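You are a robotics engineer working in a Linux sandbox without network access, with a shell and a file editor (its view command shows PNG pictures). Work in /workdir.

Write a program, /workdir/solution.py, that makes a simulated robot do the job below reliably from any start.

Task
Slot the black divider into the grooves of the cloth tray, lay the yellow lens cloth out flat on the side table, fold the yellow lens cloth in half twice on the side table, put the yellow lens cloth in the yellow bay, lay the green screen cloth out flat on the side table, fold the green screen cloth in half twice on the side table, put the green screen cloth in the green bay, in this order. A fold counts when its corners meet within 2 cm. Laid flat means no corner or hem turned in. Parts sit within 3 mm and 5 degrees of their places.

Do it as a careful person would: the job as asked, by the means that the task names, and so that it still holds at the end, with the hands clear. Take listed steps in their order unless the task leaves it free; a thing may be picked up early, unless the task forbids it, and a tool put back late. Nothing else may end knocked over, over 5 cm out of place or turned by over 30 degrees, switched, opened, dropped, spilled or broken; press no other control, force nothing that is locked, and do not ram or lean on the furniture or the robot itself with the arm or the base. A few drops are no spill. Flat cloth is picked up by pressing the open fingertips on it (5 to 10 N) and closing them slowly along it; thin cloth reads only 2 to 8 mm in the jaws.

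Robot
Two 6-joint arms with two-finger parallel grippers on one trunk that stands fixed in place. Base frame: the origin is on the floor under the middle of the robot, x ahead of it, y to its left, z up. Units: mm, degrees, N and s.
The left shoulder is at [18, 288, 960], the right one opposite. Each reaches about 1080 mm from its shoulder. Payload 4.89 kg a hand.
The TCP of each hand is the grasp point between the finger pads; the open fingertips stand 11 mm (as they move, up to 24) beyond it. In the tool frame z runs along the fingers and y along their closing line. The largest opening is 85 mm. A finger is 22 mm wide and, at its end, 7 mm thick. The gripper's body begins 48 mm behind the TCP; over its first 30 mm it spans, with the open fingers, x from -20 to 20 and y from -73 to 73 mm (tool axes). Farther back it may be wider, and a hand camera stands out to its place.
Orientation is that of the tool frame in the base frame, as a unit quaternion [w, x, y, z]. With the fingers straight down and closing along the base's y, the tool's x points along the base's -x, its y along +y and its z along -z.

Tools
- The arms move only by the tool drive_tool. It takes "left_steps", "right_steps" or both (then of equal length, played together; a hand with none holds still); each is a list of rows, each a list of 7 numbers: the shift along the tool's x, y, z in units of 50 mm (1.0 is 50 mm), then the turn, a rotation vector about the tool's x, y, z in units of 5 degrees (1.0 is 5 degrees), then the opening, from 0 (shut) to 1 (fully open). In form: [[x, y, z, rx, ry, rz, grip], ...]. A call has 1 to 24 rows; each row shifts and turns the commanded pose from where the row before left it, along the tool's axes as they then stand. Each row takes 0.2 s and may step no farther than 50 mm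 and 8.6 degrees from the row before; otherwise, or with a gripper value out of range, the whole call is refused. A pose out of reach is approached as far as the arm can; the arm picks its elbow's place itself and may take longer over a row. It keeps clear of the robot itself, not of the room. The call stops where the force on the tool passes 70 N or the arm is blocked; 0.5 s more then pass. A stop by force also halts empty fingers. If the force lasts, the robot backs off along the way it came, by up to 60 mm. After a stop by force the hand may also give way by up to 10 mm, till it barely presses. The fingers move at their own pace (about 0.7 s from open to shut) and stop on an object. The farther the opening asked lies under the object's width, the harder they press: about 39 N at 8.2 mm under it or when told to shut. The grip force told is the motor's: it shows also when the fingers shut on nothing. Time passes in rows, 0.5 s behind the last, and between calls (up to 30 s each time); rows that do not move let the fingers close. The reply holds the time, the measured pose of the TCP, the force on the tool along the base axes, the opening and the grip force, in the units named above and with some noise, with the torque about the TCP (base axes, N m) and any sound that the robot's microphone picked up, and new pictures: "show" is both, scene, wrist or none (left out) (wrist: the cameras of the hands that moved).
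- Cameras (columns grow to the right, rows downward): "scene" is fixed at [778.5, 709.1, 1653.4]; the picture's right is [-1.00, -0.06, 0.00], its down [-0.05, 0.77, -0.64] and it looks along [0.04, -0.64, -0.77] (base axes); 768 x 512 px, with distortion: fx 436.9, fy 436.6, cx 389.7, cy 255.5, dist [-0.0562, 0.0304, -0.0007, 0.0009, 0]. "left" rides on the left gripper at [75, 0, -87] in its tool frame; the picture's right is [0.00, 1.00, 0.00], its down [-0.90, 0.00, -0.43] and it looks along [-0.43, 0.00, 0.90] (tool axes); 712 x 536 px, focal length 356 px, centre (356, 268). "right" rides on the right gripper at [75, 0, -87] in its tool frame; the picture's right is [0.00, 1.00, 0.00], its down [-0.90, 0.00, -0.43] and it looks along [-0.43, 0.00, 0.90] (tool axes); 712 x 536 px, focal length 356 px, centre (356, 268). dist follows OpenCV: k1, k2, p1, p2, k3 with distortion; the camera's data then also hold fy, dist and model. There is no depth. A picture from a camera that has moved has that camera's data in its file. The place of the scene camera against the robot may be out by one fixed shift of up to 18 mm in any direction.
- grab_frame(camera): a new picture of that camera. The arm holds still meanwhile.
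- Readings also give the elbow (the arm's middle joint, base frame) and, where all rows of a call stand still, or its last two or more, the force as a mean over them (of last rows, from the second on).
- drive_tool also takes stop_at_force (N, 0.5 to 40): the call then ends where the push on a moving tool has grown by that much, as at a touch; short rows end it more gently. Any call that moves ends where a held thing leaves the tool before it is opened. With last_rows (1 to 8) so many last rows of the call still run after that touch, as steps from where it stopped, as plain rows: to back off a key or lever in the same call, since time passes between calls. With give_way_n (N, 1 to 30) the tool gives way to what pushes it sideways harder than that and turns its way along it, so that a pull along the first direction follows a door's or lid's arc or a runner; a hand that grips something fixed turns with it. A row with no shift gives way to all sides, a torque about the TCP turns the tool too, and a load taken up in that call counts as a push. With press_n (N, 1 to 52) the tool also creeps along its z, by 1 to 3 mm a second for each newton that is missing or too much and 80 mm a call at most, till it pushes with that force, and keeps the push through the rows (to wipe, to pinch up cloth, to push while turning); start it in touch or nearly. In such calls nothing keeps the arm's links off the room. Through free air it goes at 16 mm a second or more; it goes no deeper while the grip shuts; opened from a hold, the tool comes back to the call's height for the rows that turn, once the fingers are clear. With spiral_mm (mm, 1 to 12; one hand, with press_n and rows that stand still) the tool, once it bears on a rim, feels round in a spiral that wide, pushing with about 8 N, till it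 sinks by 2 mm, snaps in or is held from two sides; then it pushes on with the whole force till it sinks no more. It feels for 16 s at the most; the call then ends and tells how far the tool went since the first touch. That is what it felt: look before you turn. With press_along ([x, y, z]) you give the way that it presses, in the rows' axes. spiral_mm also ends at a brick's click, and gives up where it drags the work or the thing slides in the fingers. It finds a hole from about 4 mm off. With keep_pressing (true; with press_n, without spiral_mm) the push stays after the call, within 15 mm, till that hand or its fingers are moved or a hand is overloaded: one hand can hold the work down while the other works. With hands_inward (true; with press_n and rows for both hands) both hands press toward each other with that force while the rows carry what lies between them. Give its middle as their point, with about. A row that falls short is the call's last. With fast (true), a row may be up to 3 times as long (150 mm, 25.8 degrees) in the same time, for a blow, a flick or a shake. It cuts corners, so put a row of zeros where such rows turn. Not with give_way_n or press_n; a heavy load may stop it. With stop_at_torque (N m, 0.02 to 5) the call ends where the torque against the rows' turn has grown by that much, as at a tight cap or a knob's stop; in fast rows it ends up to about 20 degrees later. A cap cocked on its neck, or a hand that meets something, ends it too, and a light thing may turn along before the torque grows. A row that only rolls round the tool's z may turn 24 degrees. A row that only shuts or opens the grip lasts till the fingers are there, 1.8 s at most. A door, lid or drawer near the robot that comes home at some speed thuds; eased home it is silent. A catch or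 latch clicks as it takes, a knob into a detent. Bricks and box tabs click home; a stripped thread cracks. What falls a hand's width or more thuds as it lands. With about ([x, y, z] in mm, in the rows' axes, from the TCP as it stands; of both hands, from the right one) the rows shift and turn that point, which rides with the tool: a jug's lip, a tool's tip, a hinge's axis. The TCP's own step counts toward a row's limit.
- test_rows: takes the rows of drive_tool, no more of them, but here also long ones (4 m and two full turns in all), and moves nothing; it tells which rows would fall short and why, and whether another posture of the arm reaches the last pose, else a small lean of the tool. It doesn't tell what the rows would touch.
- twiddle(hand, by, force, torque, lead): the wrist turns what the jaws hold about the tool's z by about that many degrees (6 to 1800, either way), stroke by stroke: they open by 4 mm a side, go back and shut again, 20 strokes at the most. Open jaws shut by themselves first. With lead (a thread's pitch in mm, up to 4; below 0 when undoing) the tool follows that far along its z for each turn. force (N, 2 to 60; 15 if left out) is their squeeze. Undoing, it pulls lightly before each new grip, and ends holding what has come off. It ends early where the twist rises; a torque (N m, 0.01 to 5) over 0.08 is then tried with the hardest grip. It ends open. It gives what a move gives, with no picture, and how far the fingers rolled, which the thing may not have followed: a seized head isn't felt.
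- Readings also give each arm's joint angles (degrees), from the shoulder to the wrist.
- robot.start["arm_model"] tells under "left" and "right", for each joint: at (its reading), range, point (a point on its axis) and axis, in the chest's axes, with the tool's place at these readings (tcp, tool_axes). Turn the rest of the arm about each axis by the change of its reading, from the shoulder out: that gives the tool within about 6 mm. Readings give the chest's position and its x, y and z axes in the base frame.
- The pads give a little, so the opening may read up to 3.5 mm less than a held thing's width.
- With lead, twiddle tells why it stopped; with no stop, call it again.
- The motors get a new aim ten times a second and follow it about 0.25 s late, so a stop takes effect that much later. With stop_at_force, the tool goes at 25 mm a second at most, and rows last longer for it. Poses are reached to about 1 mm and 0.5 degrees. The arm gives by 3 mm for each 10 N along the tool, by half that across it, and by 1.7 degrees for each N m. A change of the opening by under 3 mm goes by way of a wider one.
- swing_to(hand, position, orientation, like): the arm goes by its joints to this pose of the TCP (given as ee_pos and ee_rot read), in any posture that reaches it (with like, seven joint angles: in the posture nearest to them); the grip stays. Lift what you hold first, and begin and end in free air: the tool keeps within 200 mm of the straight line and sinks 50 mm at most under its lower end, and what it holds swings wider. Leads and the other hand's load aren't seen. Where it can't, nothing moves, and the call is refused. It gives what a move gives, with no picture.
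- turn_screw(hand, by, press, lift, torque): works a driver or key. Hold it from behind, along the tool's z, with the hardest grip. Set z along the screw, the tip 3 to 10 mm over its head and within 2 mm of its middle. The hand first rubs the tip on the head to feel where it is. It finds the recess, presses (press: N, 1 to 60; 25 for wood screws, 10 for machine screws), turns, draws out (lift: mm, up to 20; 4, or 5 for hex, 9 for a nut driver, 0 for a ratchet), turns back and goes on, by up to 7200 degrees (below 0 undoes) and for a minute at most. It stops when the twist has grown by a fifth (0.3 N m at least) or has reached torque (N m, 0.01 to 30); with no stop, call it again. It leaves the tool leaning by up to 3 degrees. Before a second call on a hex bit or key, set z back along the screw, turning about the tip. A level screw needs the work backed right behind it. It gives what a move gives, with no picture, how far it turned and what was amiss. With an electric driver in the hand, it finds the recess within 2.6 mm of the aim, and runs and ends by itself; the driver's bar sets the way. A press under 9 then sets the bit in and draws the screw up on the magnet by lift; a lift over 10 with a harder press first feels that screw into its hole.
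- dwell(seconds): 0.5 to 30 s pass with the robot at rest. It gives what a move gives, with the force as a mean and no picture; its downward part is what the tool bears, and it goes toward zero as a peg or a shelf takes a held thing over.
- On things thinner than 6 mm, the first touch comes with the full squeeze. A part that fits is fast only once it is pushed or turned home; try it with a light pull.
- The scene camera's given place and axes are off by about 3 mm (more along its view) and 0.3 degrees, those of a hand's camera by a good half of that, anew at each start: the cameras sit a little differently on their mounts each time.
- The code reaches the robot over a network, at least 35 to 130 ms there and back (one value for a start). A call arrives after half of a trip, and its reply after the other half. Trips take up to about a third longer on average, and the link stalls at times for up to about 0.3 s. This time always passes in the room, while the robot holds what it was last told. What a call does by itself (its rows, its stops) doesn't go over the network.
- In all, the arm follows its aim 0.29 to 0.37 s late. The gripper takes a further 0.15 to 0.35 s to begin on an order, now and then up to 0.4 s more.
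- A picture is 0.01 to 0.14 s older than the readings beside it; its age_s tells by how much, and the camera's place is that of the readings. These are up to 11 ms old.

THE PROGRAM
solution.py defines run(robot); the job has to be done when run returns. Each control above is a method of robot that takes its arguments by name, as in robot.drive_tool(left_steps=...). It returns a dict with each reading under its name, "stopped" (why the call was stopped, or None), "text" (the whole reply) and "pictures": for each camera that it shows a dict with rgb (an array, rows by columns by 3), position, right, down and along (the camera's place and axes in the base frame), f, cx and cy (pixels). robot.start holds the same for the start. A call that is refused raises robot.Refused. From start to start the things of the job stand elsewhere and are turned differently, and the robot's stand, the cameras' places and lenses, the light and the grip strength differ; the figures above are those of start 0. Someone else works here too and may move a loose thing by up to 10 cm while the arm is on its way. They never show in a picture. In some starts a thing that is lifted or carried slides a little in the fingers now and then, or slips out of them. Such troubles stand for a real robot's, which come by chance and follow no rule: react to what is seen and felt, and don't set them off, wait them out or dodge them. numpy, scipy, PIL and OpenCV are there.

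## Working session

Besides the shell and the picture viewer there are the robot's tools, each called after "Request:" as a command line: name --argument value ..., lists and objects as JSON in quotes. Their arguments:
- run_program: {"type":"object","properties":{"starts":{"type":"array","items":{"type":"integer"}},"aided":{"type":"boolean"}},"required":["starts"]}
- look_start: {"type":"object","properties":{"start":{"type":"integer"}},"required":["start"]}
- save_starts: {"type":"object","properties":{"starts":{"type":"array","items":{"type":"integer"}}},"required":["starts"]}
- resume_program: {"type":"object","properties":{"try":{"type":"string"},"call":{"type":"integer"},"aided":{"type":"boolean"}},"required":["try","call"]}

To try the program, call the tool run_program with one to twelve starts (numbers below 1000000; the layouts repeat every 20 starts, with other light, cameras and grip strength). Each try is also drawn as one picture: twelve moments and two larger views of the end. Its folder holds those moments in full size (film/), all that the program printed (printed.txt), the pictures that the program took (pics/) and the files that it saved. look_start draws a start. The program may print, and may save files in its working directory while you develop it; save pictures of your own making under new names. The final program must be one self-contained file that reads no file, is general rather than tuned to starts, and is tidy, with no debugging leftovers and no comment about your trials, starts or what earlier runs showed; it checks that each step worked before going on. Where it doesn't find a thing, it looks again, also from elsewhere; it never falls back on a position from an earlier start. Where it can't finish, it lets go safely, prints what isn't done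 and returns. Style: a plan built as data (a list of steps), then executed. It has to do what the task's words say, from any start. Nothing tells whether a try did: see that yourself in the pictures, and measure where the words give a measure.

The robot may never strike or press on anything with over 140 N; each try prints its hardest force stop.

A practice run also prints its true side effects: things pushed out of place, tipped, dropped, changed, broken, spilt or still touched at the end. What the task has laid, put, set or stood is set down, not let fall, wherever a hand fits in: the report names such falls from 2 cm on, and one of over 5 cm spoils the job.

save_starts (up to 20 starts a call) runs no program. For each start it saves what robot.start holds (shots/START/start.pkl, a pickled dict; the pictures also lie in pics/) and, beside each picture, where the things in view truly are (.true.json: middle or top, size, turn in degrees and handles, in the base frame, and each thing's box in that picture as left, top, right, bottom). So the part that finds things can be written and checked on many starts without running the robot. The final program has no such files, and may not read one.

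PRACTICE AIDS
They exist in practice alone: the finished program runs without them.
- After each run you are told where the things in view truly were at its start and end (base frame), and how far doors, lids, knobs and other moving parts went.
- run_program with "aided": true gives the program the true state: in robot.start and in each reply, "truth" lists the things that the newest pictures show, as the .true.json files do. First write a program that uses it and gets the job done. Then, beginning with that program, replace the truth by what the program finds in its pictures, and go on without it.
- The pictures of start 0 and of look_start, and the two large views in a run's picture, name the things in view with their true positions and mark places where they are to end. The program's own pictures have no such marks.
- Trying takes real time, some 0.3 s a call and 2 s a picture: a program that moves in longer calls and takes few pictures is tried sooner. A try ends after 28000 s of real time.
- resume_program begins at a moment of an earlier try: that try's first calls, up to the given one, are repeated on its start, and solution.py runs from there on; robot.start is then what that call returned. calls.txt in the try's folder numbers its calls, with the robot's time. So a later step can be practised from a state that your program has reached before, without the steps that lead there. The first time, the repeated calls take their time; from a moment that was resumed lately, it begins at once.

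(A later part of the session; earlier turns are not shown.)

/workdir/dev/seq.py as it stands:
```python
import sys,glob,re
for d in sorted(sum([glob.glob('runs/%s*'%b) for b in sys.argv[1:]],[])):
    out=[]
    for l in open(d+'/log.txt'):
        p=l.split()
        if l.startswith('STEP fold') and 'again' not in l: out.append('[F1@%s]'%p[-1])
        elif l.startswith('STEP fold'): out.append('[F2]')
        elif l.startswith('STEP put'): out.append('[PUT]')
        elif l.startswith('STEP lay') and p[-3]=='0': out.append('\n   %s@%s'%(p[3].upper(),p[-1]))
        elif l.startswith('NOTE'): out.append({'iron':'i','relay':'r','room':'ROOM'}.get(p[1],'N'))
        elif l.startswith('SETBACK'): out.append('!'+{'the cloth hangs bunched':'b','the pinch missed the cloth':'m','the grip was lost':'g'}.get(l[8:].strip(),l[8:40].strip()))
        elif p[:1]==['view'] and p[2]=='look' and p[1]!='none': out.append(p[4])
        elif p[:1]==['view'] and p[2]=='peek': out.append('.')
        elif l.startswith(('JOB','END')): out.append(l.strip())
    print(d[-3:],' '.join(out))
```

```bash
cd /workdir; cat dev/core.py
```

```text
"""Slot the divider into the cloth tray, then lay out, fold and stow the yellow and the green cloth.

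Lengths are in mm and angles in degrees, in the robot's base frame; heights are above the side table.
"""
import itertools
import re
from collections import Counter, namedtuple
from functools import partial

import cv2
import numpy as np
from scipy.optimize import differential_evolution
from scipy.spatial.transform import Rotation

HANDS = ("left", "right")
SIDE = {"left": 1.0, "right": -1.0}
OTHER = {"left": "right", "right": "left"}
UP = np.array([0.0, 0.0, 1.0])
FULL_GAP = 85.0
TIP = 24.0  # closed fingertips beyond the TCP
HELD = 0.7  # the jaws hold something when they stay this much wider than asked


class Setback(Exception):
    """A step did not work out; it can be tried again."""


class Hopeless(Exception):
    """Trying again would not help."""


# ---------------------------------------------------------------- geometry

def norm(v):
    return np.linalg.norm(v, axis=-1)


def unit(v):
    v = np.asarray(v, float)
    return v / max(norm(v), 1e-9)


def heading(v):
    return float(np.degrees(np.arctan2(v[1], v[0])))


def toward(angle):
    return np.array([np.cos(np.radians(angle)), np.sin(np.radians(angle))])


def wrap(angle, period=360.0):
    return (angle + period / 2) % period - period / 2


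def across(v):
    return np.array([-v[1], v[0]])


def jaw_yaw(line, near):
    """The yaw nearest to near at which the jaws close along the line."""
    return near + wrap(heading(line) - 90 - near, 180)


def tool_axes(yaw, lean=(0.0, 0.0)):
    """Fingers down, turned by yaw; lean is the way the fingertips slant, a level vector in degrees."""
    slant = Rotation.from_rotvec([lean[1], -lean[0], 0.0], degrees=True)
    return (slant * Rotation.from_euler("z", yaw, degrees=True)).as_matrix() @ np.diag([-1.0, 1.0, -1.0])


def fit_line(points):
    middle = points.mean(0)
    way = np.linalg.svd(points - middle, full_matrices=False)[2][0]
    return middle, way * np.sign(way @ (points[-1] - points[0]))


def crossing(first, second):
    (p, u), (q, v) = first, second
    return p + u * np.linalg.lstsq(np.stack([u, -v], 1), q - p, rcond=None)[0][0]


def patch(middle, way, length, width):
    """Points that cover a rectangle."""
    a, b = np.meshgrid(np.arange(-length / 2, length / 2 + 1, 2), np.arange(-width / 2, width / 2 + 1, 2))
    return middle + a.reshape(-1, 1) * way + b.reshape(-1, 1) * across(way)


def fit_quad(border):
    """Where the four sides of an outline cross: near right, far right, far left, near left."""
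    box = cv2.boxPoints(cv2.minAreaRect(border.astype(np.float32))).astype(float)
    if cv2.contourArea(box.astype(np.float32), True) < 0:
        box = box[::-1]
    for reach in (25, 8):
        lines = []
        for a, b in zip(box, np.roll(box, -1, 0)):
            way = unit(b - a)
            share = (border - a) @ way / max(norm(b - a), 1.0)
            near = border[(abs(share - 0.5) < 0.4) & (abs((border - a) @ across(way)) < reach)]
            if len(near) > 20:
                line = cv2.fitLine(near.astype(np.float32), cv2.DIST_HUBER, 0, 0.01, 0.01).ravel()
                a, way = line[2:], line[:2]
            lines.append((a, way))
        box = np.array([crossing(lines[k - 1], lines[k]) for k in range(4)], float)
    return np.roll(box, -np.argmin(box.sum(1)), 0)


class Box(namedtuple("Box", "middle way length width")):
    """A level rectangle; way runs along its length."""

    @classmethod
    def around(cls, points):
        middle, (a, b), angle = cv2.minAreaRect(np.asarray(points, np.float32))
        return cls(np.array(middle), toward(angle + 90 * (b > a)), max(a, b) + 1, min(a, b) + 1)

    def holds(self, points, margin=0.0):
        offset = points - self.middle
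        return (abs(offset @ self.way) < self.length / 2 + margin) & (abs(offset @ across(self.way)) < self.width / 2 + margin)


# ---------------------------------------------------------------- arms

class Arms:
    """Both arms, moved by poses in the base frame. A pose is a TCP position and the tool's axes."""

    def __init__(self, robot):
        self.robot = robot
        self.now = dict(robot.start)
        self.grip = {h: min(self.gap(h), FULL_GAP) for h in HANDS}
        self.grip = {h: (0.0 if self.now[h + "_gripper_force"] > 5 else self.grip[h]) for h in HANDS}  #D
        self.aim = {h: self.measured(h) for h in HANDS}  #D
        chest, axes = np.array(self.now["chest position"]), np.array(self.now["chest axes"])
        self.base = {h: chest + np.array(self.now["arm_model"][h]["point"][0]) @ axes for h in HANDS}

    def measured(self, hand):
        w, x, y, z = self.now[hand + "_ee_rot"]
        return np.array(self.now[hand + "_ee_pos"], float), Rotation.from_quat([x, y, z, w]).as_matrix()

    def gap(self, hand):
        return self.now[hand + "_finger_gap"]

    def holds(self, hand):
        return self.gap(hand) > self.grip[hand] + HELD

    def tip(self, hand):
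        p, axes = self.measured(hand)
        return p + TIP * axes[:, 2]

    def shifted(self, hand, shift):
        p, axes = self.measured(hand)
        return p + shift, axes

    def yaw(self, hand):
        axes = self.measured(hand)[1]
        slant = Rotation.align_vectors([-UP], [axes[:, 2]])[0].as_matrix()
        return heading(-(slant @ axes)[:, 0])

    def span(self, hand, p, axes):
        """How far upper arm and forearm have to stretch for this pose."""
        wrist = p - 242.0 * axes[:, 2] - self.base[hand]
        bearing = heading(wrist) + SIDE[hand] * np.degrees(np.arcsin(min(134.0 / norm(wrist[:2]), 1.0)))
        out = np.append(toward(bearing), 0.0)
        link = unit(np.cross(axes[:, 2], np.cross(UP, out)))
        wrist = wrist - 100.0 * link * np.sign(link @ out)
        return float(np.hypot(wrist @ out, wrist[2]))

    def pose(self, hand, tip, yaw, level_jaws=False, lean=(0.0, 0.0)):
        """The most upright pose with the closed fingertips at tip, or None if that is out of reach."""
        tip = np.asarray(tip, float)
        way = unit((tip - self.base[hand])[:2])
        if level_jaws:
            way = toward(yaw) * np.sign(toward(yaw) @ way)
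        for slant in range(46):
            axes = tool_axes(yaw, way * slant + lean)
            p = tip - TIP * axes[:, 2]
            if self.span(hand, p, axes) < 800.0:
                return p, axes
        return None

    def drive(self, rows, show="none", **options):
        """Play rows for one or both hands; gives the reply and the number of rows that were played."""
        count = max(len(steps) for steps in rows.values())
        for first in range(0, count, 24):
            reply = self.robot.drive_tool(show=show if first + 24 >= count else "none", **options,
                                          **{h + "_steps": steps[first:first + 24] for h, steps in rows.items()})
            dcall(self, reply, rows)  #D
            self.now.update(reply)
            if reply["stopped"]:
                row = re.search(r"row (\d+)", reply["stopped"])
                count = min(count, first + (int(row.group(1)) if row else 1))
                break
        self.grip.update({h: steps[-1][6] * FULL_GAP for h, steps in rows.items()})
        return reply, count

    def rows(self, stages, step, turn, gaps):
        """Rows through the stages, easing into the last, and the stage that each row belongs to."""
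        hands = [h for h in HANDS if any(h in stage for stage in stages)]
        at = {h: self.measured(h) for h in hands}
        rows, owner = {h: [] for h in hands}, []
        for index, stage in enumerate(stages):
            goal = {h: stage.get(h, at[h]) for h in hands}
            turns = {h: Rotation.from_matrix(at[h][1].T @ goal[h][1]).as_rotvec(degrees=True) for h in hands}
            length = max(norm(goal[h][0] - at[h][0]) for h in hands)
            count = int(np.ceil(max(length / step, max(map(norm, turns.values())) / turn, 0.01)))
            shares = [1.0] * count + [0.3] * int(index == len(stages) - 1 and length / count > 12)
            owner += [index] * len(shares)
            for h in hands:
                axes, grip = at[h][1], gaps.get(h, self.grip[h]) / FULL_GAP
                for share in np.array(shares) / sum(shares):
                    shift = axes.T @ (goal[h][0] - at[h][0]) * share
                    rows[h].append([float(v) for v in (*shift / 50, *turns[h] * share / 5, grip)])
                    axes = axes @ Rotation.from_rotvec(turns[h] * share, degrees=True).as_matrix()
            at = goal
        self.aim.update(at)  #D
        return rows, owner

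    def move(self, *stages, step=45.0, turn=8.4, rest=0, gaps=None, holding=(), **options):
        """Each stage maps hands to poses; the hands pass through the stages together."""
        if any(pose is None for stage in stages for pose in stage.values()):
            raise Setback("a place is out of reach")
        for _ in range(4):
            rows, owner = self.rows(stages, step, turn, gaps or {})
            reply, played = self.drive({h: r + [[0.0] * 6 + r[-1][6:]] * rest for h, r in rows.items()}, **options)
            if not all(map(self.holds, holding)):
                raise Setback("the grip was lost")
            if "left the tool" not in (reply["stopped"] or ""):
                break
            stages = stages[owner[min(played, len(owner)) - 1]:]
        if reply["stopped"] and "stop_at_force" not in options and "left the tool" not in reply["stopped"]:
            raise Setback("an arm was stopped: " + reply["stopped"])
        if not reply["stopped"] and any(norm(self.measured(h)[0] - p) > 30 for h, (p, _) in stages[-1].items()):
            raise Setback("an arm fell short")
        return reply

    def touch(self, hand, pose, force=4.0, press=None):
        """Go slowly toward a pose; tells whether something was met, and then leans on it with press."""
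        met = bool(self.move({hand: pose}, step=4, stop_at_force=force)["stopped"])
        if met and press:
            self.fingers({hand: [self.grip[hand]] * 4}, press_n=press)
        return met

    def fingers(self, gaps, **options):
        """One still row for each opening."""
        return self.drive({h: [[0.0] * 6 + [float(g) / FULL_GAP] for g in np.atleast_1d(gap)] for h, gap in gaps.items()}, **options)[0]

    def pictures(self, poses, *by_way_of, **options):
        """Go to the poses and take a picture with each of those hands."""
        shots = self.move(*by_way_of, poses, rest=1, show="wrist", **options)["pictures"]
        return [shots[h] if h in shots else self.robot.grab_frame(camera=h)["pictures"][h] for h in poses]


# ---------------------------------------------------------------- pictures

ORIGIN = np.array([480.0, -660.0])
SHAPE = (680, 1320)
GRID = np.stack(np.meshgrid(np.arange(SHAPE[0]), np.arange(SHAPE[1]), indexing="ij"), -1) + ORIGIN
LINE = 12  # a dark bar up to this wide is a line
COLOURS = {"yellow": (36, 64, 0.54, 0.15), "green": (95, 170, 0.25, 0.08)}  # hue range, least saturation and value


def cell(points):
    index = np.round(np.asarray(points) - ORIGIN).astype(int)
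    return np.clip(index[..., 0], 0, SHAPE[0] - 1), np.clip(index[..., 1], 0, SHAPE[1] - 1)


def sample(picture, points):
    """The colours that a hand camera sees at a 2-d array of points, and where the open fingers leave them in view."""
    offset = points - np.asarray(picture["position"])
    depth = np.maximum(offset @ picture["along"], 1.0)
    x, y = offset @ picture["right"] / depth, offset @ picture["down"] / depth
    column, row = (picture["f"] * x + picture["cx"]).astype(np.float32), (picture["f"] * y + picture["cy"]).astype(np.float32)
    rows, columns = picture["rgb"].shape[:2]
    fingers = (y > 0.66) | (y > 0.11 + 0.7 * np.maximum(abs(x) - 0.47, 0)) & (abs(x) > 0.3 + 0.6 * np.maximum(y - 0.33, 0))
    seen = (column > 2) & (column < columns - 3) & (row > 2) & (row < rows - 3) & ~fingers
    return cv2.remap(picture["rgb"], column, row, cv2.INTER_LINEAR), seen


def grown(mask, radius):
    """A mask widened by a radius, or narrowed by a negative one."""
    if radius < 0:
        return ~grown(~mask, -radius)
    return cv2.distanceTransform((~mask).astype(np.uint8), cv2.DIST_L2, 5) <= radius + 0.01


def regions(mask, least):
    """The connected regions of at least that area, largest first."""
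    count, labels, stats, _ = cv2.connectedComponentsWithStats(mask.astype(np.uint8))
    areas = stats[:, cv2.CC_STAT_AREA]
    return [labels == k for k in sorted(range(1, count), key=lambda k: -areas[k]) if areas[k] >= least]


def outline(region):
    """A region's border, counter-clockwise, a point every millimetre."""
    contours = cv2.findContours(region.astype(np.uint8), cv2.RETR_EXTERNAL, cv2.CHAIN_APPROX_NONE)[0]
    points = max(contours, key=cv2.contourArea)[:, 0, ::-1] + ORIGIN
    if cv2.contourArea(points.astype(np.float32), True) < 0:
        points = points[::-1]
    points = (np.roll(points, 1, 0) + 2 * points + np.roll(points, -1, 0)) / 4
    closed = np.vstack([points, points[:1]])
    length = np.append(0, np.cumsum(norm(np.diff(closed, axis=0))))
    return np.stack([np.interp(np.arange(0, length[-1], 1.0), length, closed[:, k]) for k in (0, 1)], 1)


class TopView:
    """A picture redrawn on the level plane at z, a pixel to the millimetre."""

    def __init__(self, picture, z):
        self.rgb, self.seen = sample(picture, np.dstack([GRID, np.full(SHAPE, z)]))
        smooth = cv2.GaussianBlur(self.rgb, (0, 0), 0.8).astype(np.float32) / 255
        self.hue, self.saturation, self.value = cv2.split(cv2.cvtColor(smooth, cv2.COLOR_RGB2HSV))
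        warm = (self.hue > 12) & (self.hue < 42) & (self.saturation > 0.16) & (self.saturation < 0.54)
        self.light = np.percentile(self.value[warm], 80) if warm.any() else 1.0
        lit = warm & (self.value > 0.9 * self.light)
        tint = np.median(self.saturation[lit]) if lit.any() else 0.3
        glare = (self.value > 0.97) & (self.saturation < 0.5)
        self.wood = self.seen & (glare | warm & (self.saturation > 0.7 * tint) & (self.value > 0.45 * self.light))

    def colour(self, name):
        low, high, saturation, value = COLOURS[name]
        return (self.hue > low) & (self.hue < high) & (self.saturation > saturation) & (self.value > value)

    def cool(self):
        """Green or blue."""
        return (self.hue > 80) & (self.hue < 270) & (self.saturation > 0.25) & (self.value > 0.1 * self.light)

    def grain(self):
        """The strength of fine detail that, unlike an edge, runs every way; a weave has much more of it than a smooth face."""
        shade = np.log(self.rgb.sum(2, dtype=np.float32) + 20)
        detail = np.sqrt(abs(cv2.cornerMinEigenVal(shade - cv2.GaussianBlur(shade, (0, 0), 1.5), 5)))
        return cv2.medianBlur(np.clip(1e4 * detail, 0, 255).astype(np.uint8), 9)

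    def lines(self, width, faintest):
        """How much darker than both their sides lines up to that width are; zero elsewhere."""
        around = cv2.morphologyEx(self.value, cv2.MORPH_CLOSE, np.ones((width, width))) + 1e-3
        darkest = cv2.erode(self.value, np.ones((7, 7)))
        return ((self.value < (around + darkest) / 2) & (darkest < faintest * around) & ~grown(self.cool(), 2)) * (1 - self.value / around)

    def black(self):
        """Narrow faces that are very dark, or dark and, unlike shadows on the wood, grey."""
        red, _, blue = cv2.split(cv2.GaussianBlur(self.rgb.astype(np.float32), (0, 0), 1.0) + 4)
        grey = blue / red > 1.08 * np.median((blue / red)[self.wood] if self.wood.any() else 0.7)
        dark = (self.value < np.where(grey, 0.5, 0.33) * self.light) & ~self.cool()
        wide = grown(grown(dark | ~self.seen, -38), 50)
        return grown(grown(dark & self.seen & ~wide, -1), 1)


def agreed(views, masks):
    """Where all the views that see a place have it in their masks."""
    return np.any([v.seen for v in views], 0) & np.all([mask | ~v.seen for v, mask in zip(views, masks)], 0)
```

```bash
cd /workdir; sed -n 1,290p dev/table.py
```

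```text
# ---------------------------------------------------------------- table and tray

TRAY = (340.0, 168.0)
BAY = 162.0
FLOOR, RIM = 4.0, 40.0
VANTAGES = ((690, 190, 0), (760, 320, 20), (640, 120, -20), (720, 250, 60))  # ahead, aside and higher


class Table:
    """The side table: its height, its front edge, the tray on it and what else takes up room there."""

    def __init__(self, arms):
        self.arms = arms
        self.felt = False
        self.camera_error = None

    def at(self, hand, place, height, yaw, **options):
        return self.arms.pose(hand, [*place, self.z + height], yaw, **options)

    def aside(self, hand):
        return self.at(hand, (self.edge + 10, self.spot + SIDE[hand] * 340), 260, 0)

    def height(self, hand):
        return self.arms.tip(hand)[2] - self.z

    def overviews(self):
        """Pairs of pictures of the whole table, each from another place."""
        for ahead, aside, higher in VANTAGES:
            poses = {h: self.arms.pose(h, [ahead, SIDE[h] * aside, self.arms.base[h][2] + 170 + higher], 0) for h in HANDS}
            yield self.arms.pictures(poses, gaps=dict.fromkeys(HANDS, FULL_GAP))

    def survey(self):
        for pictures in self.overviews():
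            self.z = self.level_of(pictures)
            if self.chart(pictures):
                self.feel_height()
                self.felt = self.chart(pictures)
                return
        raise Setback("the table with the tray is not in view")

    @staticmethod
    def level_of(pictures):
        """The height at which two pictures match best."""
        def match(z):
            grid = GRID[::4, ::4]
            (a, seen), (b, also) = (sample(picture, np.dstack([grid, np.full(grid.shape[:2], z)])) for picture in pictures)
            a, b = (cv2.Laplacian(cv2.GaussianBlur(np.log(rgb + 10.0), (0, 0), 1.5), -1)[grown(seen & also, -5)] for rgb in (a, b))
            return (a * b).sum() / np.sqrt((a * a).sum() * (b * b).sum() + 1e-9)
        rough = max(np.arange(600.0, 950.0, 8.0), key=match)
        return max(rough + np.arange(-7.0, 8.0), key=match)

    def chart(self, pictures):
        views = [TopView(picture, self.z) for picture in pictures]
        top = regions(grown(np.any([v.wood & (v.value > 0.8 * v.light) for v in views], 0), -3), 40000)
        self.tray = self.find_tray(views)
        if not (top and self.tray):
            return False
        top = grown(top[0], 3)
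        self.edge = float(np.median(GRID[top.argmax(0), 0, 0][top.any(0)])) - 0.5
        self.top = (GRID[..., 0] > self.edge) & Box.around(GRID[top]).holds(GRID)
        self.tray_hand = "right" if self.tray.middle[1] < 0 else "left"
        self.away = -SIDE[self.tray_hand]
        self.taken = np.zeros(SHAPE, bool)
        self.note(views)
        self.spot = self.find_spot()
        say("TABLE z %.1f edge %.1f spot %.0f" % (self.z, self.edge, self.spot), self.tray)  #D
        return True

    def feel_height(self):
        hand, place = OTHER[self.tray_hand], (self.edge + 30, self.clear_place(50, 50, self.spot))
        self.arms.move({hand: self.at(hand, place, 35, 0)}, gaps={hand: 0.0})
        if not self.arms.touch(hand, self.at(hand, place, -25, 0), press=3):
            raise Setback("the table was not felt where it was seen")
        self.z = self.arms.tip(hand)[2]
        self.arms.move({hand: self.at(hand, place, 120, 0)}, {hand: self.aside(hand)})

    def note(self, views):
        """Keep track of where the two cloths lie, and where other things do."""
        things = agreed(views, [~v.wood & ~grown(v.colour("yellow") | v.colour("green"), 8) for v in views])
        self.taken &= ~np.any([v.wood for v in views], 0)
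        self.taken |= grown(grown(things & self.top & ~self.tray.holds(GRID, 10), -3), 3)
        self.cloths = agreed(views, [v.colour("yellow") | v.colour("green") for v in views])

    def in_the_way(self):
        return self.taken | self.tray.holds(GRID)

    def clear_place(self, depth, length, near):
        """The nearest y at which a stretch along the front edge is free."""
        strip = (GRID[:, 0, 0] > self.edge + 6) & (GRID[:, 0, 0] < self.edge + depth)
        busy = (self.in_the_way() | self.cloths | ~self.top)[strip].sum(0) > 3
        free = GRID[0, np.convolve(busy, np.ones(length), "same") == 0, 1]
        if not len(free):
            raise Setback("there is no room along the table's edge")
        return float(free[np.argmin(abs(free - near))])

    def find_spot(self):
        """The y of the work spot: as far from the tray as the nearest wide thing beyond it allows."""
        strip = (GRID[:, 0, 0] > self.edge + 20) & (GRID[:, 0, 0] < self.edge + 250)
        wide = grown(grown(self.taken, -40), 40) | ~self.top
        beyond = self.away * (GRID[0, :, 1] - self.tray.middle[1])
        room = beyond[wide[strip].any(0) & (beyond > 450)].min(initial=700)
        return float(self.tray.middle[1] + self.away * (room - 172))

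    @staticmethod
    def find_tray(views):
        """The pair of a yellow and a green square that lie side by side; way points to the green one."""
        found = []
        for view in views:
            squares = [[(Box.around(GRID[r]), r.sum()) for r in regions(view.colour(colour), 9000)] for colour in COLOURS]
            for (yellow, filled), (green, also) in itertools.product(*squares):
                line = green.middle - yellow.middle
                ragged = 2 - filled / (yellow.length * yellow.width) - also / (green.length * green.width)
                found.append((abs(norm(line) - TRAY[0] / 2) / 50 + 3 * ragged, (yellow.middle + green.middle) / 2, unit(line)))
        cost, middle, way = min(found, key=lambda pair: pair[0], default=(9, None, None))
        return Box(middle, way, *TRAY) if cost < 1.2 else None

    def tray_yaw(self):
        """The yaw at which the jaws close along the tray, with the camera on the side away from the work spot."""
        return jaw_yaw(self.tray.way, self.away * 90)

    def close_look(self, hand, place, height, yaw, **options):
        """One hand's picture from above a place, the other hand out of the way."""
        poses = {hand: self.at(hand, place, height, yaw), OTHER[hand]: self.aside(OTHER[hand])}
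        if norm(poses[OTHER[hand]][0] - self.arms.measured(OTHER[hand])[0]) < 20:
            del poses[OTHER[hand]]
        picture = self.arms.pictures(poses, gaps={} if options.get("holding") else {hand: FULL_GAP}, **options)[0]
        if hand == self.tray_hand and self.camera_error is not None:
            picture = dict(picture, position=picture["position"] - self.arms.measured(hand)[1] @ self.camera_error)
        return picture

    def over_tray(self, yaw=None, higher=0, **options):
        yaw = self.tray_yaw() if yaw is None else yaw
        return self.close_look(self.tray_hand, self.tray.middle + 25 * toward(yaw), 165 + higher, yaw, **options)

    def sight_tray(self, yaw=None, **options):
        """Find the tray anew from above, by the rectangle of its two bay floors; gives the picture."""
        for higher in (0, 0, 120, 0):
            picture = self.over_tray(yaw, higher, **options)
            view = TopView(picture, self.z + FLOOR)
            tray = self.find_tray([view])
            if tray is None:
                continue
            floors = [r for colour in COLOURS for r in regions(view.colour(colour), 9000) if tray.holds(GRID[r].mean(0))]
            quad = fit_quad(np.vstack([outline(floor) for floor in floors]))
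            sides = np.roll(quad, -1, 0) - quad
            way = unit(sum(side * np.sign(side @ tray.way) for side in sides if abs(unit(side) @ tray.way) > 0.7))
            if norm(sides).min() > TRAY[1] or norm(sides).max() > TRAY[0] + 10:
                continue
            moved, self.tray = norm(quad.mean(0) - self.tray.middle), Box(quad.mean(0), way, *TRAY)
            say("  tray", np.round(self.tray.middle, 1), "%.2f" % heading(way), np.round(norm(sides), 1))  #D
            if moved < 15 and not higher:
                return picture
        raise Setback("the tray is not where it was")

    def measure_tray(self):
        """Two looks from opposite ways give the tray's true place and the camera's own error."""
        hand, yaw, seen = self.tray_hand, self.tray_yaw(), []
        for turn in (yaw - self.away * 180, yaw):
            self.arms.move({hand: self.at(hand, self.tray.middle, 165, yaw - self.away * 90)}, gaps={hand: FULL_GAP})
            self.sight_tray(turn)
            seen.append(self.tray.middle)
        error = (seen[1] - seen[0]) / 2
        if norm(error) > 6:
            raise Setback("the tray moved while it was measured")
        self.camera_error = self.arms.measured(hand)[1].T @ np.append(error, 0)
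        self.tray = self.tray._replace(middle=self.tray.middle - error)
        say("TRAY", self.tray, "error", self.camera_error)  #D

    def bay(self, colour):
        return Box(self.tray.middle + self.tray.way * TRAY[0] / 4 * (1 if colour == "green" else -1), self.tray.way, BAY, BAY)

    def let_go(self, sweeps, wider=20, climb=0):
        """Open a little, move aside by the given shift, and rise; on the way up the jaws open wide, so that nothing clings."""
        arms = self.arms
        arms.fingers({h: min(arms.gap(h) + wider, FULL_GAP) for h in sweeps})
        arms.move(*({h: arms.shifted(h, [*sweep, rise]) for h, sweep in sweeps.items()} for rise in (climb, climb + 16)), step=18)
        arms.move({h: arms.shifted(h, (54 - climb) * UP) for h in sweeps}, step=18, gaps={h: max(arms.grip[h], 60.0) for h in sweeps})

    def free_hands(self):
        """Set down whatever is still held, low over the work spot, and lift both hands off the table."""
        arms = self.arms
        if not self.felt:
            arms.move({h: arms.shifted(h, 100 * UP) for h in HANDS})
            return
        holders = sorted(filter(arms.holds, HANDS), key=self.height, reverse=True)
        carrier = holders[0] if holders and self.height(holders[0]) > 50 else None
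        for hand in HANDS:
            if hand != carrier and (hand in holders or self.height(hand) < 100):
                self.let_go({hand: np.zeros(2)})
        if carrier:
            yaw, x, side = arms.yaw(carrier), self.edge + 130, SIDE[carrier]
            arms.move({carrier: self.at(carrier, (max(arms.tip(carrier)[0], self.edge + 70), arms.tip(carrier)[1]), 320, yaw),
                       OTHER[carrier]: self.aside(OTHER[carrier])}, {carrier: self.at(carrier, (x, self.spot - side * 130), 320, yaw)},
                      {carrier: self.at(carrier, (x, self.spot + side * 70), 70, yaw)}, step=30)
            arms.touch(carrier, self.at(carrier, (x, self.spot + side * 90), 12, yaw))
            self.let_go({carrier: np.zeros(2)})

    def withdraw(self):
        self.free_hands()
        self.arms.move({h: self.aside(h) for h in HANDS})

    def hands_clear(self):
        return all(self.height(h) > 200 and not self.arms.holds(h) for h in HANDS)


# ---------------------------------------------------------------- divider and its stand

PLATE = (160.0, 46.0)
PLATE_TOP = FLOOR + PLATE[1]
STAND_WIDTH, STAND_TOP = 40.0, 14.0


def dark_lines(table, picture, height, width=LINE, shortest=0.8, faintest=0.7):
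    """Lines over the table that are as long as the divider's edge, or as the slot in its stand; plainest first."""
    view = TopView(picture, table.z + height)
    dark = view.lines(width, faintest) * view.seen * grown(table.top, 25)
    boxes = [Box.around(GRID[r]) for r in sorted(regions(dark > 0, 250), key=lambda r: -dark[r].sum() * dark[r].mean())]
    return [box for box in boxes if shortest < box.length / PLATE[0] < 1.15 and box.width < width and table.top[cell(box.middle)]]


def home_in(table, hand, box, near, detect):
    """Look down along a line, from above its middle, till it stays put; gives its outline and the picture."""
    for _ in range(4):
        yaw = jaw_yaw(across(box.way), near)
        if table.at(hand, box.middle, 150, yaw) is None:
            break
        picture = table.close_look(hand, box.middle, 150, yaw)
        before, box = box, next((line for line in detect(picture) if norm(line.middle - box.middle) < 130), None)
        say("  line", box and (np.round(box.middle, 1).tolist(), round(box.length), round(box.width)))  #D
        if box is None:
            break
        if norm(box.middle - before.middle) < 6 and abs(box.way @ before.way) > 0.995:
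            return box, picture
    return None, None


def fit_plate(pictures, z, box):
    """The middle and the axes (length, width, thickness) of the plate that best covers what is black in the pictures."""
    views = [TopView(picture, z) for picture in pictures]
    blacks = [cv2.GaussianBlur(2.0 * view.black() - view.seen, (0, 0), 1.5) for view in views]
    spots = np.array(list(itertools.product(np.linspace(-0.48, 0.48, 25) * PLATE[0], np.linspace(-0.45, 0.45, 10) * PLATE[1], [0])))

    def misfit(poses):
        axes = Rotation.from_euler("ZYX", poses.T[:, 3:], degrees=True).as_matrix()
        points, cover = poses.T[:, None, :3] + spots @ axes.transpose(0, 2, 1), 0.0
        for picture, black in zip(pictures, blacks):
            rays = points - picture["position"]
            scale = (z - picture["position"][2]) / rays[..., 2]
            area = abs((rays * axes[:, None, :, 2]).sum(2) / rays[..., 2]) * scale ** 2
            cover = cover + (black[cell(picture["position"][:2] + rays[..., :2] * scale[..., None])] * area).mean(1)
        return np.maximum(z - 3 - points[..., 2].min(1), 0) / 20 - cover

    middle, reach = np.array([*box.middle, z + 36, heading(box.way), 0, 0]), np.array([50, 50, 36, 20, 40, 100])
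    best = differential_evolution(misfit, np.stack([middle - reach, middle + reach], 1), popsize=25, maxiter=150, tol=0.002,
                                  seed=0, polish=False, vectorized=True, updating="deferred")
    say("FIT %.2f" % -best.fun, np.round(best.x, 1).tolist())  #D
    return (best.x[:3], Rotation.from_euler("ZYX", best.x[3:], degrees=True).as_matrix()) if best.fun < -0.4 else None


class Divider:
    """The black plate. It is held at its top edge, with its lower edge at self.reach beyond the fingertips."""

    def __init__(self, table):
        self.table, self.arms = table, table.arms
        self.reach = 24.0
        self.home = None

    @property
    def hand(self):
        return self.table.tray_hand

    def at(self, place, height, yaw, **options):
        return self.table.at(self.hand, place, height, yaw, **options)

    def along(self, way):
        return jaw_yaw(across(way), self.table.away * 90)

    def slot(self):
        if self.table.camera_error is None:
            self.table.measure_tray()
        self.take()
        self.insert()

    def sightings(self):
        """Black things of about the divider's size, then dark lines, as seen from one place after another."""
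        table = self.table
        for pictures in table.overviews():
            table.note([TopView(picture, table.z) for picture in pictures])
```

```bash
cd /workdir; sed -n 290,540p dev/table.py
```

```text
            table.note([TopView(picture, table.z) for picture in pictures])
            faces = [r for picture in pictures for r in regions(TopView(picture, table.z + 20).black() & grown(table.top, -5), 500)]
            boxes = [Box.around(GRID[face]) for face in sorted(faces, key=lambda face: -face.sum())]
            boxes = [box for box in boxes if 90 < box.length < 210 and box.width < 65]
            boxes += [line for picture in pictures for line in dark_lines(table, picture, 20, 2 * LINE)]
            yield from [box for k, box in enumerate(boxes) if all(norm(box.middle - other.middle) > 25 for other in boxes[:k])][:3]

    def take(self):
        table, hand = self.table, self.hand
        for rough in self.sightings():
            edge, _ = home_in(table, hand, rough, table.away * 90, lambda picture: dark_lines(table, picture, PLATE_TOP, shortest=0.92))
            if edge and rough.width < 35 and (self.home is None or norm(edge.middle - self.home.middle) < 10):
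                self.take_by_edge(np.append(edge.middle, table.z + PLATE_TOP), np.append(edge.way, 0), -UP, 34.0)
                self.home = self.home or edge
                return
            yaw = self.along(rough.way)
            places = [rough.middle + 30 * toward(yaw) + aside * across(rough.way) for aside in (110, 0, -110)]
            pictures = [table.close_look(hand, place, 170, yaw) for place in places if self.at(place, 170, yaw)]
            dfit(self.arms, pictures, rough)  #D
            found = fit_plate(pictures, table.z, rough) if len(pictures) > 1 else None
            if found:
                self.take_fallen(*found)
                return
        raise Setback("the divider is not in view")

    def grip_axes(self, length, down):
        x = length * -np.sign(length[:2] @ toward(self.along(length[:2])))
        return np.stack([x, np.cross(down, x), down], 1)

    def take_by_edge(self, top, length, down, opening):
        arms, hand, axes, depth = self.arms, self.hand, self.grip_axes(length, down), 22.0
        arms.move(*({hand: (top - (TIP + clear) * down, axes)} for clear in (55, 8)), gaps={hand: opening})
        arms.touch(hand, (top - (TIP - depth) * down, axes))
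        if (arms.tip(hand) - top) @ down > 6:
            arms.fingers({hand: 0.0})
        if not 1.5 < arms.gap(hand) < 4.5:
            raise Setback("the divider is not in the jaws")
        self.reach = PLATE[1] - depth
        arms.move({hand: arms.shifted(hand, 25 * UP)}, {hand: self.at(top[:2], top[2] - self.table.z + 45, arms.yaw(hand))},
                  step=20, holding=[hand])

    def take_fallen(self, middle, axes):
        """A divider on its edge is taken by the upper one, a lying one by way of the table's edge."""
        length, width, face = (axes * np.where(axes[2] > 0, -1, 1)).T
        if width[2] < face[2]:
            self.take_by_edge(middle - width * PLATE[1] / 2, length, width, 40.0)
        else:
            self.take_by_width(middle, length, face)
            self.turn_upright()
        self.level()

    def take_by_width(self, middle, length, down):
        arms, hand, axes = self.arms, self.hand, self.grip_axes(length, down)
        arms.move(*({hand: (middle - (TIP + clear) * down, axes)} for clear in (80, 12)), gaps={hand: PLATE[1] + 12})
        arms.touch(hand, (middle - (TIP - 12) * down, axes))
        if (arms.tip(hand) - middle) @ down > 0:
            arms.fingers({hand: [PLATE[1] + 4, PLATE[1] - 10, PLATE[1] - 10]})
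        if abs(arms.gap(hand) - PLATE[1]) > 5 or not arms.holds(hand):
            self.drag_clear(middle)
            raise Setback("the divider could not be gripped where it lay")
        arms.move({hand: self.at(middle[:2], 85, arms.yaw(hand))}, step=15, holding=[hand])

    def drag_clear(self, middle):
        arms, table, hand = self.arms, self.table, self.hand
        table.let_go({hand: np.zeros(2)})
        yaw, line = arms.yaw(hand), (table.tray.middle if table.tray.holds(middle[:2]) else (table.edge + 120, table.spot)) - middle[:2]
        arms.move({hand: self.at(middle[:2], middle[2] - table.z + 15, yaw)}, gaps={hand: 0.0})
        arms.touch(hand, self.at(middle[:2], 0, yaw))
        arms.move({hand: arms.shifted(hand, [*(unit(line) * min(norm(line) / 2, 100)), 0])}, step=8, press_n=4)

    def turn_upright(self):
        """Lay the divider down so that it juts out over the table's edge, and take it there by its thickness."""
        arms, table, hand, yaw = self.arms, self.table, self.hand, self.table.away * 90
        y, jut, lean = table.clear_place(50, 190, table.spot), 17.0, 75.0
        place = (table.edge - jut + PLATE[1] / 2, y)
        arms.move(*({hand: self.at(place, height, yaw)} for height in (75, 14)), step=25, holding=[hand])
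        arms.touch(hand, self.at(place, -8, yaw))
        arms.fingers({hand: PLATE[1] + 14})
        arms.move({hand: self.at(place, 70, yaw)})
        arms.move(*({hand: self.at((table.edge - back, y), height, yaw, lean=(lean, 0))}
                    for back, height in ((70, 70), (50, 22), (2.5, 10))), gaps={hand: 40.0}, step=25)
        arms.fingers({hand: [28.0, 16.0, 6.0, 0.0]})
        dshots(arms, "edge", [hand])  #D
        if not 1.5 < arms.gap(hand) < 4.5:
            arms.move({hand: arms.shifted(hand, (-50, 0, 10))}, {hand: self.at(place, 100, yaw)}, gaps={hand: 40.0})
            raise Setback("the divider is not in the jaws")
        arms.move({hand: self.at((table.edge + 20, y), 60, yaw, lean=(lean, 0))},
                  {hand: self.at((table.edge + 35, y), 75, yaw)}, step=20, holding=[hand])

    def level(self):
        """Stand the held divider on the table: that squares it in the jaws and tells how far it sticks out."""
        arms, table, hand, yaw = self.arms, self.table, self.hand, self.table.away * 90
        place = (table.edge + 35, table.clear_place(50, 190, table.spot))
        arms.move(*({hand: self.at(place, height, yaw)} for height in (95, 70)), step=30, holding=[hand])
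        arms.touch(hand, self.at(place, 5, yaw), force=10, press=12)
        self.reach = table.height(hand)
        say("LEVEL reach %.1f" % self.reach)  #D
        arms.move({hand: self.at(place, 70 + self.reach, yaw)}, step=25, holding=[hand])

    def offset(self):
        """How far the held divider's middle lies from the fingers, toward the camera; its end is seen against a bay's floor."""
        table, yaw = self.table, self.table.tray_yaw()
        picture = table.close_look(self.hand, table.bay("yellow").middle + 75 * toward(yaw), RIM + self.reach + 25, yaw, holding=[self.hand])
        tip, axes = self.arms.tip(self.hand), self.arms.measured(self.hand)[1]
        top = tip - (PLATE[1] - self.reach) * axes[:, 2]
        lengths, widths = np.arange(45.0, 91.0, 0.25), np.arange(-9.0, 9.1, 0.5)
        rgb = sample(picture, top + lengths[:, None, None] * axes[:, 0] + widths[:, None] * axes[:, 1])[0].astype(float)
        yellow = rgb[..., 0] - rgb[..., 2]
        covered = (yellow < np.median(yellow) / 2).sum(1) > 2
        end, camera = lengths[0] + 0.25 * covered.sum(), (picture["position"] - top) @ axes
        if end < camera[0]:
            end = camera[0] + (end - camera[0]) * (1 - PLATE[1] / camera[2])
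        say("  plate end %.1f" % end)  #D
        return end - PLATE[0] / 2

    def by_corner(self, offset, out, height, tilt):
        """The pose that has the divider's lower corner on the camera's side so far from the tray's middle, that end tilted down."""
        table, yaw = self.table, self.table.tray_yaw()
        axes = tool_axes(yaw, tilt * toward(yaw))
        corner = np.append(table.tray.middle - out * toward(yaw), table.z + height)
        return corner - axes @ [offset + PLATE[0] / 2, 0.0, self.reach + TIP], axes

    def ease_in(self, pose):
        """Let a groove's funnel steer the hand, and take the groove to be where it led."""
        arms, tray = self.arms, self.table.tray
        arms.move({self.hand: pose}, step=1.2, turn=0.4, give_way_n=1, holding=[self.hand])
        self.table.tray = tray._replace(middle=tray.middle + tray.way * ((arms.measured(self.hand)[0] - pose[0])[:2] @ tray.way))

    def insert(self):
        """One corner goes into its groove first and up to the wall; that leaves the other corner all the play there is."""
        arms, table, hand, tilt = self.arms, self.table, self.hand, 4.5
        for nudge in (0, -2, 2, 0):
            table.sight_tray(holding=[hand])
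            pose = partial(self.by_corner, self.offset())
            clear, flush = BAY / 2 - 4 + nudge, BAY / 2 + 1.5 + nudge
            arms.move(*({hand: pose(clear, RIM + above, tilt)} for above in (30, 8)), step=30, holding=[hand])
            arms.move({hand: pose(clear, RIM + 2, tilt)}, step=3, holding=[hand])
            self.ease_in(pose(clear, RIM - 9, tilt))
            arms.move({hand: pose(flush, RIM - 9, tilt)}, step=2, holding=[hand])
            self.ease_in(pose(flush - 0.5, RIM - 12, 0))
            arms.touch(hand, arms.shifted(hand, (FLOOR + self.reach - 3 - table.height(hand)) * UP), force=5)
            arms.fingers({hand: [0.0] * 6}, press_n=8)
            say("INSERT", nudge, "depth %.1f" % (table.height(hand) - self.reach))  #D
            if table.height(hand) - self.reach < FLOOR + 4:
                table.let_go({hand: np.zeros(2)})
                return
            arms.move({hand: arms.shifted(hand, 65 * UP)}, step=20, holding=[hand])
            self.level()
        raise Setback("the divider does not go into the grooves")

    def seated(self):
        """Its top edge shows along the tray's middle, and both its ends are felt to be down."""
        arms, table, hand = self.arms, self.table, self.hand
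        picture, tray, yaw = table.sight_tray(), table.tray, table.tray_yaw()
        widths = np.arange(-4.0, 4.1, 0.5)
        for end in (-1, 1):
            points = tray.middle + end * np.arange(15.0, 70.0)[:, None, None] * across(tray.way) + widths[:, None] * tray.way
            value = sample(picture, np.dstack([points, np.full(points.shape[:2], table.z + PLATE_TOP)]))[0].max(2).mean(0)
            say("  seated line at %.1f contrast %.2f" % (widths[np.argmin(value)], value.min() / value.max()))  #D
            if abs(widths[np.argmin(value)]) > 3 or value.min() > 0.7 * value.max():
                return False
        for end in (-1, 1):
            place = tray.middle + end * 45 * across(tray.way)
            arms.move(*({hand: self.at(place, PLATE_TOP + clear, yaw)} for clear in (55, 32)), gaps={hand: 0.0})
            arms.touch(hand, self.at(place, PLATE_TOP - 8, yaw), press=8)
            error = table.height(hand) - PLATE_TOP
            say("  seated top %.1f" % error)  #D
            arms.move({hand: arms.shifted(hand, 50 * UP)})
            if abs(error) > 2.5:
                return False
        return True


class Stand:
    """The divider's empty stand. It is slid along the table's edge to make room, and slid back at the end."""

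    def __init__(self, table, divider):
        self.table, self.arms, self.divider = table, table.arms, divider
        self.home = self.last = self.parking = None

    @property
    def hand(self):
        return OTHER[self.table.tray_hand]

    def find(self):
        """The stand, by its slot, which has grey on both sides; gives the picture."""
        table = self.table

        def guesses():
            yield from filter(None, [self.last or self.divider.home])
            for pictures in table.overviews():
                table.note([TopView(picture, table.z) for picture in pictures])
                yield from [line for picture in pictures for line in slots(picture)[:2]]

        def slots(picture):
            saturation = TopView(picture, table.z + STAND_TOP).saturation

            def tint(line, aside):
                return np.median(saturation[cell(patch(line.middle + aside * across(line.way), line.way, 120, 6))])
            return [line for line in dark_lines(table, picture, STAND_TOP, faintest=0.84) if not table.tray.holds(line.middle, 20)
                    and max(tint(line, 11), tint(line, -11)) < 0.6 * max(tint(line, 34), tint(line, -34))]
        for guess in guesses():
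            bar, picture = home_in(table, self.hand, guess, -table.away * 90, slots)
            if bar:
                self.last = bar._replace(way=bar.way * np.sign(bar.way[1]) * table.away)
                say("STAND", self.last)  #D
                return picture
        raise Setback("the divider's stand is not in view")

    def slide(self, picture, goal):
        arms, table, hand, stand = self.arms, self.table, self.hand, self.last
        view = TopView(picture, table.z)
        cloth = view.colour("yellow") | view.colour("green")
        grip = min((35, 60, 0, -35), key=lambda s: cloth[cell(patch(stand.middle + s * stand.way, stand.way, 34, 80))].sum() // 20)

        def pose(box, height):
            return table.at(hand, box.middle + grip * box.way, height, jaw_yaw(across(box.way), -table.away * 90), level_jaws=True)
        arms.move(*({hand: pose(stand, height)} for height in (70, STAND_TOP + 4)), gaps={hand: STAND_WIDTH + 15})
        if arms.touch(hand, pose(stand, 3)) and table.height(hand) > STAND_TOP - 8:
            raise Setback("the fingers did not get round the stand")
        arms.fingers({hand: [STAND_WIDTH + 4, STAND_WIDTH - 10]})
        if abs(arms.gap(hand) - STAND_WIDTH) > 6:
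            raise Setback("the stand is not in the jaws")
        height = table.height(hand)
        lane = [self.parking._replace(middle=np.array([self.parking.middle[0], box.middle[1] + 25 * table.away * (box is not self.parking)]))
                for box in (stand, goal)]
        arms.move(*({hand: pose(box, height)} for box in (*lane, goal)), step=24, holding=[hand])
        self.last = goal
        arms.fingers({hand: STAND_WIDTH + 15})
        arms.move({hand: arms.shifted(hand, 70 * UP)})

    def park(self):
        table, picture = self.table, self.find()
        self.home = self.home or self.last
        self.parking = self.parking or Box(np.array([table.edge + 38, table.clear_place(62, 200, table.spot + 385 * table.away)]),
                                           np.array([0.0, table.away]), *self.last[2:])
        self.slide(picture, self.parking)

    def put_back(self):
        if self.parking:
            self.slide(self.find(), self.home)

    def is_at(self, goal):
        self.find()
        return norm(self.last.middle - goal.middle) < 20 and self.last.way @ goal.way > 0.98

    def is_parked(self):
        return self.parking is not None and self.is_at(self.parking)

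    def is_back(self):
        return self.parking is None or self.is_at(self.home)
```

```bash
cd /workdir; cat dev/bd.py; python dev/bd.py 029; python dev/seq.py 029 | cut -c1-1500
```

```text
import sys,glob,pickle,types; sys.path.insert(0,'.')
import solution
from solution import *
solution.dbay=lambda *a:None
T=[]
for f in sorted(sum([glob.glob('runs/%s_*/v*_bay.pkl'%b) for b in sys.argv[1:]],[])):
    d=pickle.load(open(f,'rb')); col=d['colour']
    t=Table(None); t.tray=Box(*d['tray']); t.z=d['z']; t.over_tray=lambda:d['after']
    c=Cloth(t,col); c.bare=d.get('bare') or (np.median(TopView(d['before'],t.z+FLOOR).grain()[t.bay(col).holds(GRID,-20)]) if 'before' in d else 30)
    solution.say=lambda *a:0
    r=c.in_tray(d['after'])
    if r is None: continue
    ok=c.is_stowed(); v=TopView(d['after'],t.z+FLOOR+6); cv=ClothView([v],r)
    depth=cv2.distanceTransform(r.astype(np.uint8),cv2.DIST_L2,5)
    dd=np.sort(depth[(cv.creases>4)&(depth>4)])[::-1]; deep=dd[20] if len(dd)>20 else 0
    fl=TopView(d['after'],t.z+FLOOR); bay=t.bay(col)
    wall=(fl.colour(col)&fl.seen&bay.holds(GRID,45)&~bay.holds(GRID,10)).sum()
    i,j=cell(bay.middle); im=np.ascontiguousarray(v.rgb[i-105:i+105,j-110:j+110][::-1,::-1,::-1])
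    s='%s/%s d%.0f w%d'%(f[14:17],f.split('/')[-1][1:3],deep,wall)
    cv2.putText(im,s,(2,12),0,.45,(255,255,255),3);cv2.putText(im,s,(2,12),0,.45,(0,110,0) if ok else (0,0,220),1); T.append((deep,im))
T=[t[1] for t in sorted(T,key=lambda t:t[0])]; c=8
while len(T)%c: T.append(T[0]*0)
cv2.imwrite('/tmp/bay.png',np.vstack([np.hstack(T[i:i+c]) for i in range(0,len(T),c)]))
844 
   YELLOW@101 125 . . N 170 . . . N 239 i 240 [F1@312] [F2] [PUT] . 
   GREEN@420 133 . . N 185 r !an arm fell short 185 . N 232 r 239 [F1@607] [F2] 119 . !b 126 . !b 121 . . N 162 . . N 239 i 239 [F1@884] [F2] 118 . !b 121 . . . . . N 239 [F1@1127] 169 r !m 164 . . . N 153 r !m 150 . . N 221 r 237 [F1@1413] 166 . . N 183 JOB 4 clk 1516 real 4352 END 4 clk 1540 real 4383
845 
   YELLOW@104 123 . . . N 165 . . . N 239 i 238 i 226 r 240 i 240 i 223 . . N 226 r 230 . . . . . . !no two neighbouring corners were 135 . . . . N 156 . . . N 227 r 224 . . N 237 i 234 i 230 r 231 i 230 i 229 r 235 i 232 i 229 r 235 i 236 i 235 r 237 i 235 i 235 r 237 i 233 i 232 . . . . . N 154 JOB 8 clk 1464 real 4449 END 8 clk 1491 real 4485
846 
   YELLOW@103 124 . N 186 . . . N 232 i 232 r !g 238 i 240 r 242 i 241 [F1@362] [F2] !the pinch caught only one layer [F2] !the pinch caught only one layer [F2] !the pinch caught only one layer [F2] !the pinch caught only one layer [F2] !the pinch caught only one layer 166 . . N 199 . . N 167 . . N 238 [F1@749] [F2] !the pinch caught only one layer 171 r !g 139 . . . N 238 i 238 [F1@954] 164 r !m 160 . . . N 168 . . N 235 i 238 i 238 [F1@1218] 165 r !m 163 . . N 196 . . N 162 . . N 238 JOB 7 clk 1508 real 4301 END 7 clk 1533 real 4346
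847 
   YELLOW@102 125 . . N 205 r 243 [F1@211] [F2] [PUT] . 
   GREEN@324 129 . . N 221 r 240 [F1@441] [F2] 137 . . . N 196 . . . N 183 . . N 207 . . . . . . !no two neighbouring corners were 167 . . !g 139 . . . N 237 i 238 [F1@1203] 162 r !m 161 . . N 242 i 242 [F1@1350] [F2] [PUT] . JOB 0 clk 1469 real 4028 END 0 clk 1493 real 4051
848 
   YELLOW@163 125 . . N 224 r 239 [F1@274] [F2] !the pinch caught only one layer [F2] !the pinch caught only one layer 169 . . N 197 . . N 162 . . N 170 !m 170 . . N 236 i 237 [F1@693] [F2] [PUT] . 
   GREEN@800 135 . . N 233 i 234 r 239 [F1@924] 172 . . N 239 i 239 [F1@1042] 161 r !m 157 . . N 174 . . N 234 i 235 i 235 r 241 [F1@1297] [F2] [PUT] . JOB 0 clk 1408 real 3724 END 0 clk 1432 real 3749
849 
   YELLOW@101 123 . !g 125 . N 222 r 240 [F1@224] 166 . . . N 238 i 238 i 239 [F1@380] 167 r !m 164 . . N 176 . . N . . . N 135 . N 229 r 238 i 238 i 238 r 237 i 237 i 237 r 233 i 233 i 234 r 237 i 237 i 238 r 239 i 238 i 237 [F1@934] [F2] [PUT] . 106 . . N 238 i 238 [F1@1191] [F2] 127 . . N 179 r !m 174 . . . . . . !no two neighbouring corners were 194 . . N 237 JOB 8 clk 1601 real 4417 !the divider's stand is not in vi !the divider's stand is not in vi !the divider's stand is not in vi !the divider's stand is not in vi END 8 clk 1752 real 4601
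850 
   YELLOW@101 127 . . N 241 [F1@185] 178 r !m 173 . . N 202 . . N 169 . N 219 r 223 . . N 240 i 242 [F1@558] [F2] !the pinch caught only one layer [F2] !the pinch caught only one layer 169 r !m 166 . . . . . . !no two neighbouring corners were 194 . . N 237 i 238 i 238 r 240 [F1@984] [F2] 120 . !b 125 . !b 128 . . N 200 . . N 219 . . N 165 . . N 239 i 238 i 239 [F1@1433] 167 r !m 166 . . N 241 JOB 8 clk 1563 real 4440 END 8 clk 1588 real 4477
851 
   YELLOW@103 126 !m 125 . . . N 191 r !an arm fell short 156 . . . . N 162 !m 161 . . N 179 . . . N 218 r 240 [F1@646] 168 . . N 170 . . N 177 . . N 241 i 241 i 242 r 244 i 243 [F1@978] [F2] 122 . !b 124 . . N 228 r 237 [F1@1163] 173 . . N 225 r 243 i 243 i 243 [F1@1317] [F2] [PUT] . . 
   GREEN@1438 135 . !b 125 . . N 221 JOB 4 clk 1549 real 4346 END 4 clk 1573 real 4382
852 
   YELLOW@104 126 !m 125 . . . N 212 r !an arm fell short 213 . N 241 i 241 i 241 r 241 i 241 [F1@379] [F2] !the pinch caught only one layer [F2] [PUT] . 
   GREEN@518 132 . . N 235 . . N 239 i 240 [F1@696] 173 r !m 171 . . N 231 i 231 i 231 r 239 i 240 [F1@895] [F2] !the pinch caught only one layer 167 . . . N 132 . . N 170 . N 237 i 238 i 240 r 240 i 232 i 234 r 238 i 238 i 238 r 240 [F1@1351] [F2] !the pinch caught only one layer [F2] !the pinch caught only one layer [F2] !the pinch caught only one layer [F2] !the pinch caught only one layer [F2] !the pinch caught only one layer 167 . . . . . . !no two neighbouring corners were 163 JOB 4 clk 1700 real 4642 END 4 clk 1724 real 4662
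853 
   YELLOW@100 127 . N 241 i 240 i 241 r 241 i 240 i 240 r 237 i 237 i 239 r 240 [F1@297] [F2] !the pinch caught only one layer 171 . . N 194 . . N 239 i 240 i 240 r 240 i 241 [F1@580] 149 . . N 242 i 242 [F1@697] [F2] 115 . !b 120 . . N 186 . . N 240 i 240 [F1@940] 168 r !m 166 . . . . . . !no two neighbouring corners were 199 . . . . . N 238 i 239 i 239 [F1@1373] 170 r !m 167 . . N 207 . . N 167 . . N 217 JOB 8 clk 1651 real 4512 END 8 clk 1674 real 4543
854 
   YELLOW@132 126 . N 241 i 238 [F1@196] 151 . . N 214 r 227 r 227 . . N 228 r 238 i 238 i 239 [F1@488] [F2] !the pinch caught only one layer [F2] !the pinch caught only one layer [F2] !the pinch caught only one layer 167 . . . . N 212 r 211 . . N 237 i 237 i 236 . . N 202 r 229 r 236 i 225 . !b 180 . . !b 220 . . N 195 . . N . N 195 . . N 238 i 238 i 238 r 239 i 240 i 238 r 237 i 237 i 237 r 238 i 237 i 236 [F1@1513] [F2] [PUT] . JOB 4 clk 1625 real 4429 END 4 clk 1649 real 4458
855 
   YELLOW@98 126 . . . N 170 . . N 236 r 240 [F1@313] 173 . . . N 159 !g 125 . . . N 161 . . . N 217 r 241 i 241 [F1@674] 174 . . . . . . N 162 . . . . N 188 r 240 i 242 [F1@1056] [F2] 122 . !b 122 . !b 125 !m 126 . . . . . . !no two neighbouring corners were 178 JOB 8 clk 1363 real 4468 END 8 clk 1386 real 4492
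```

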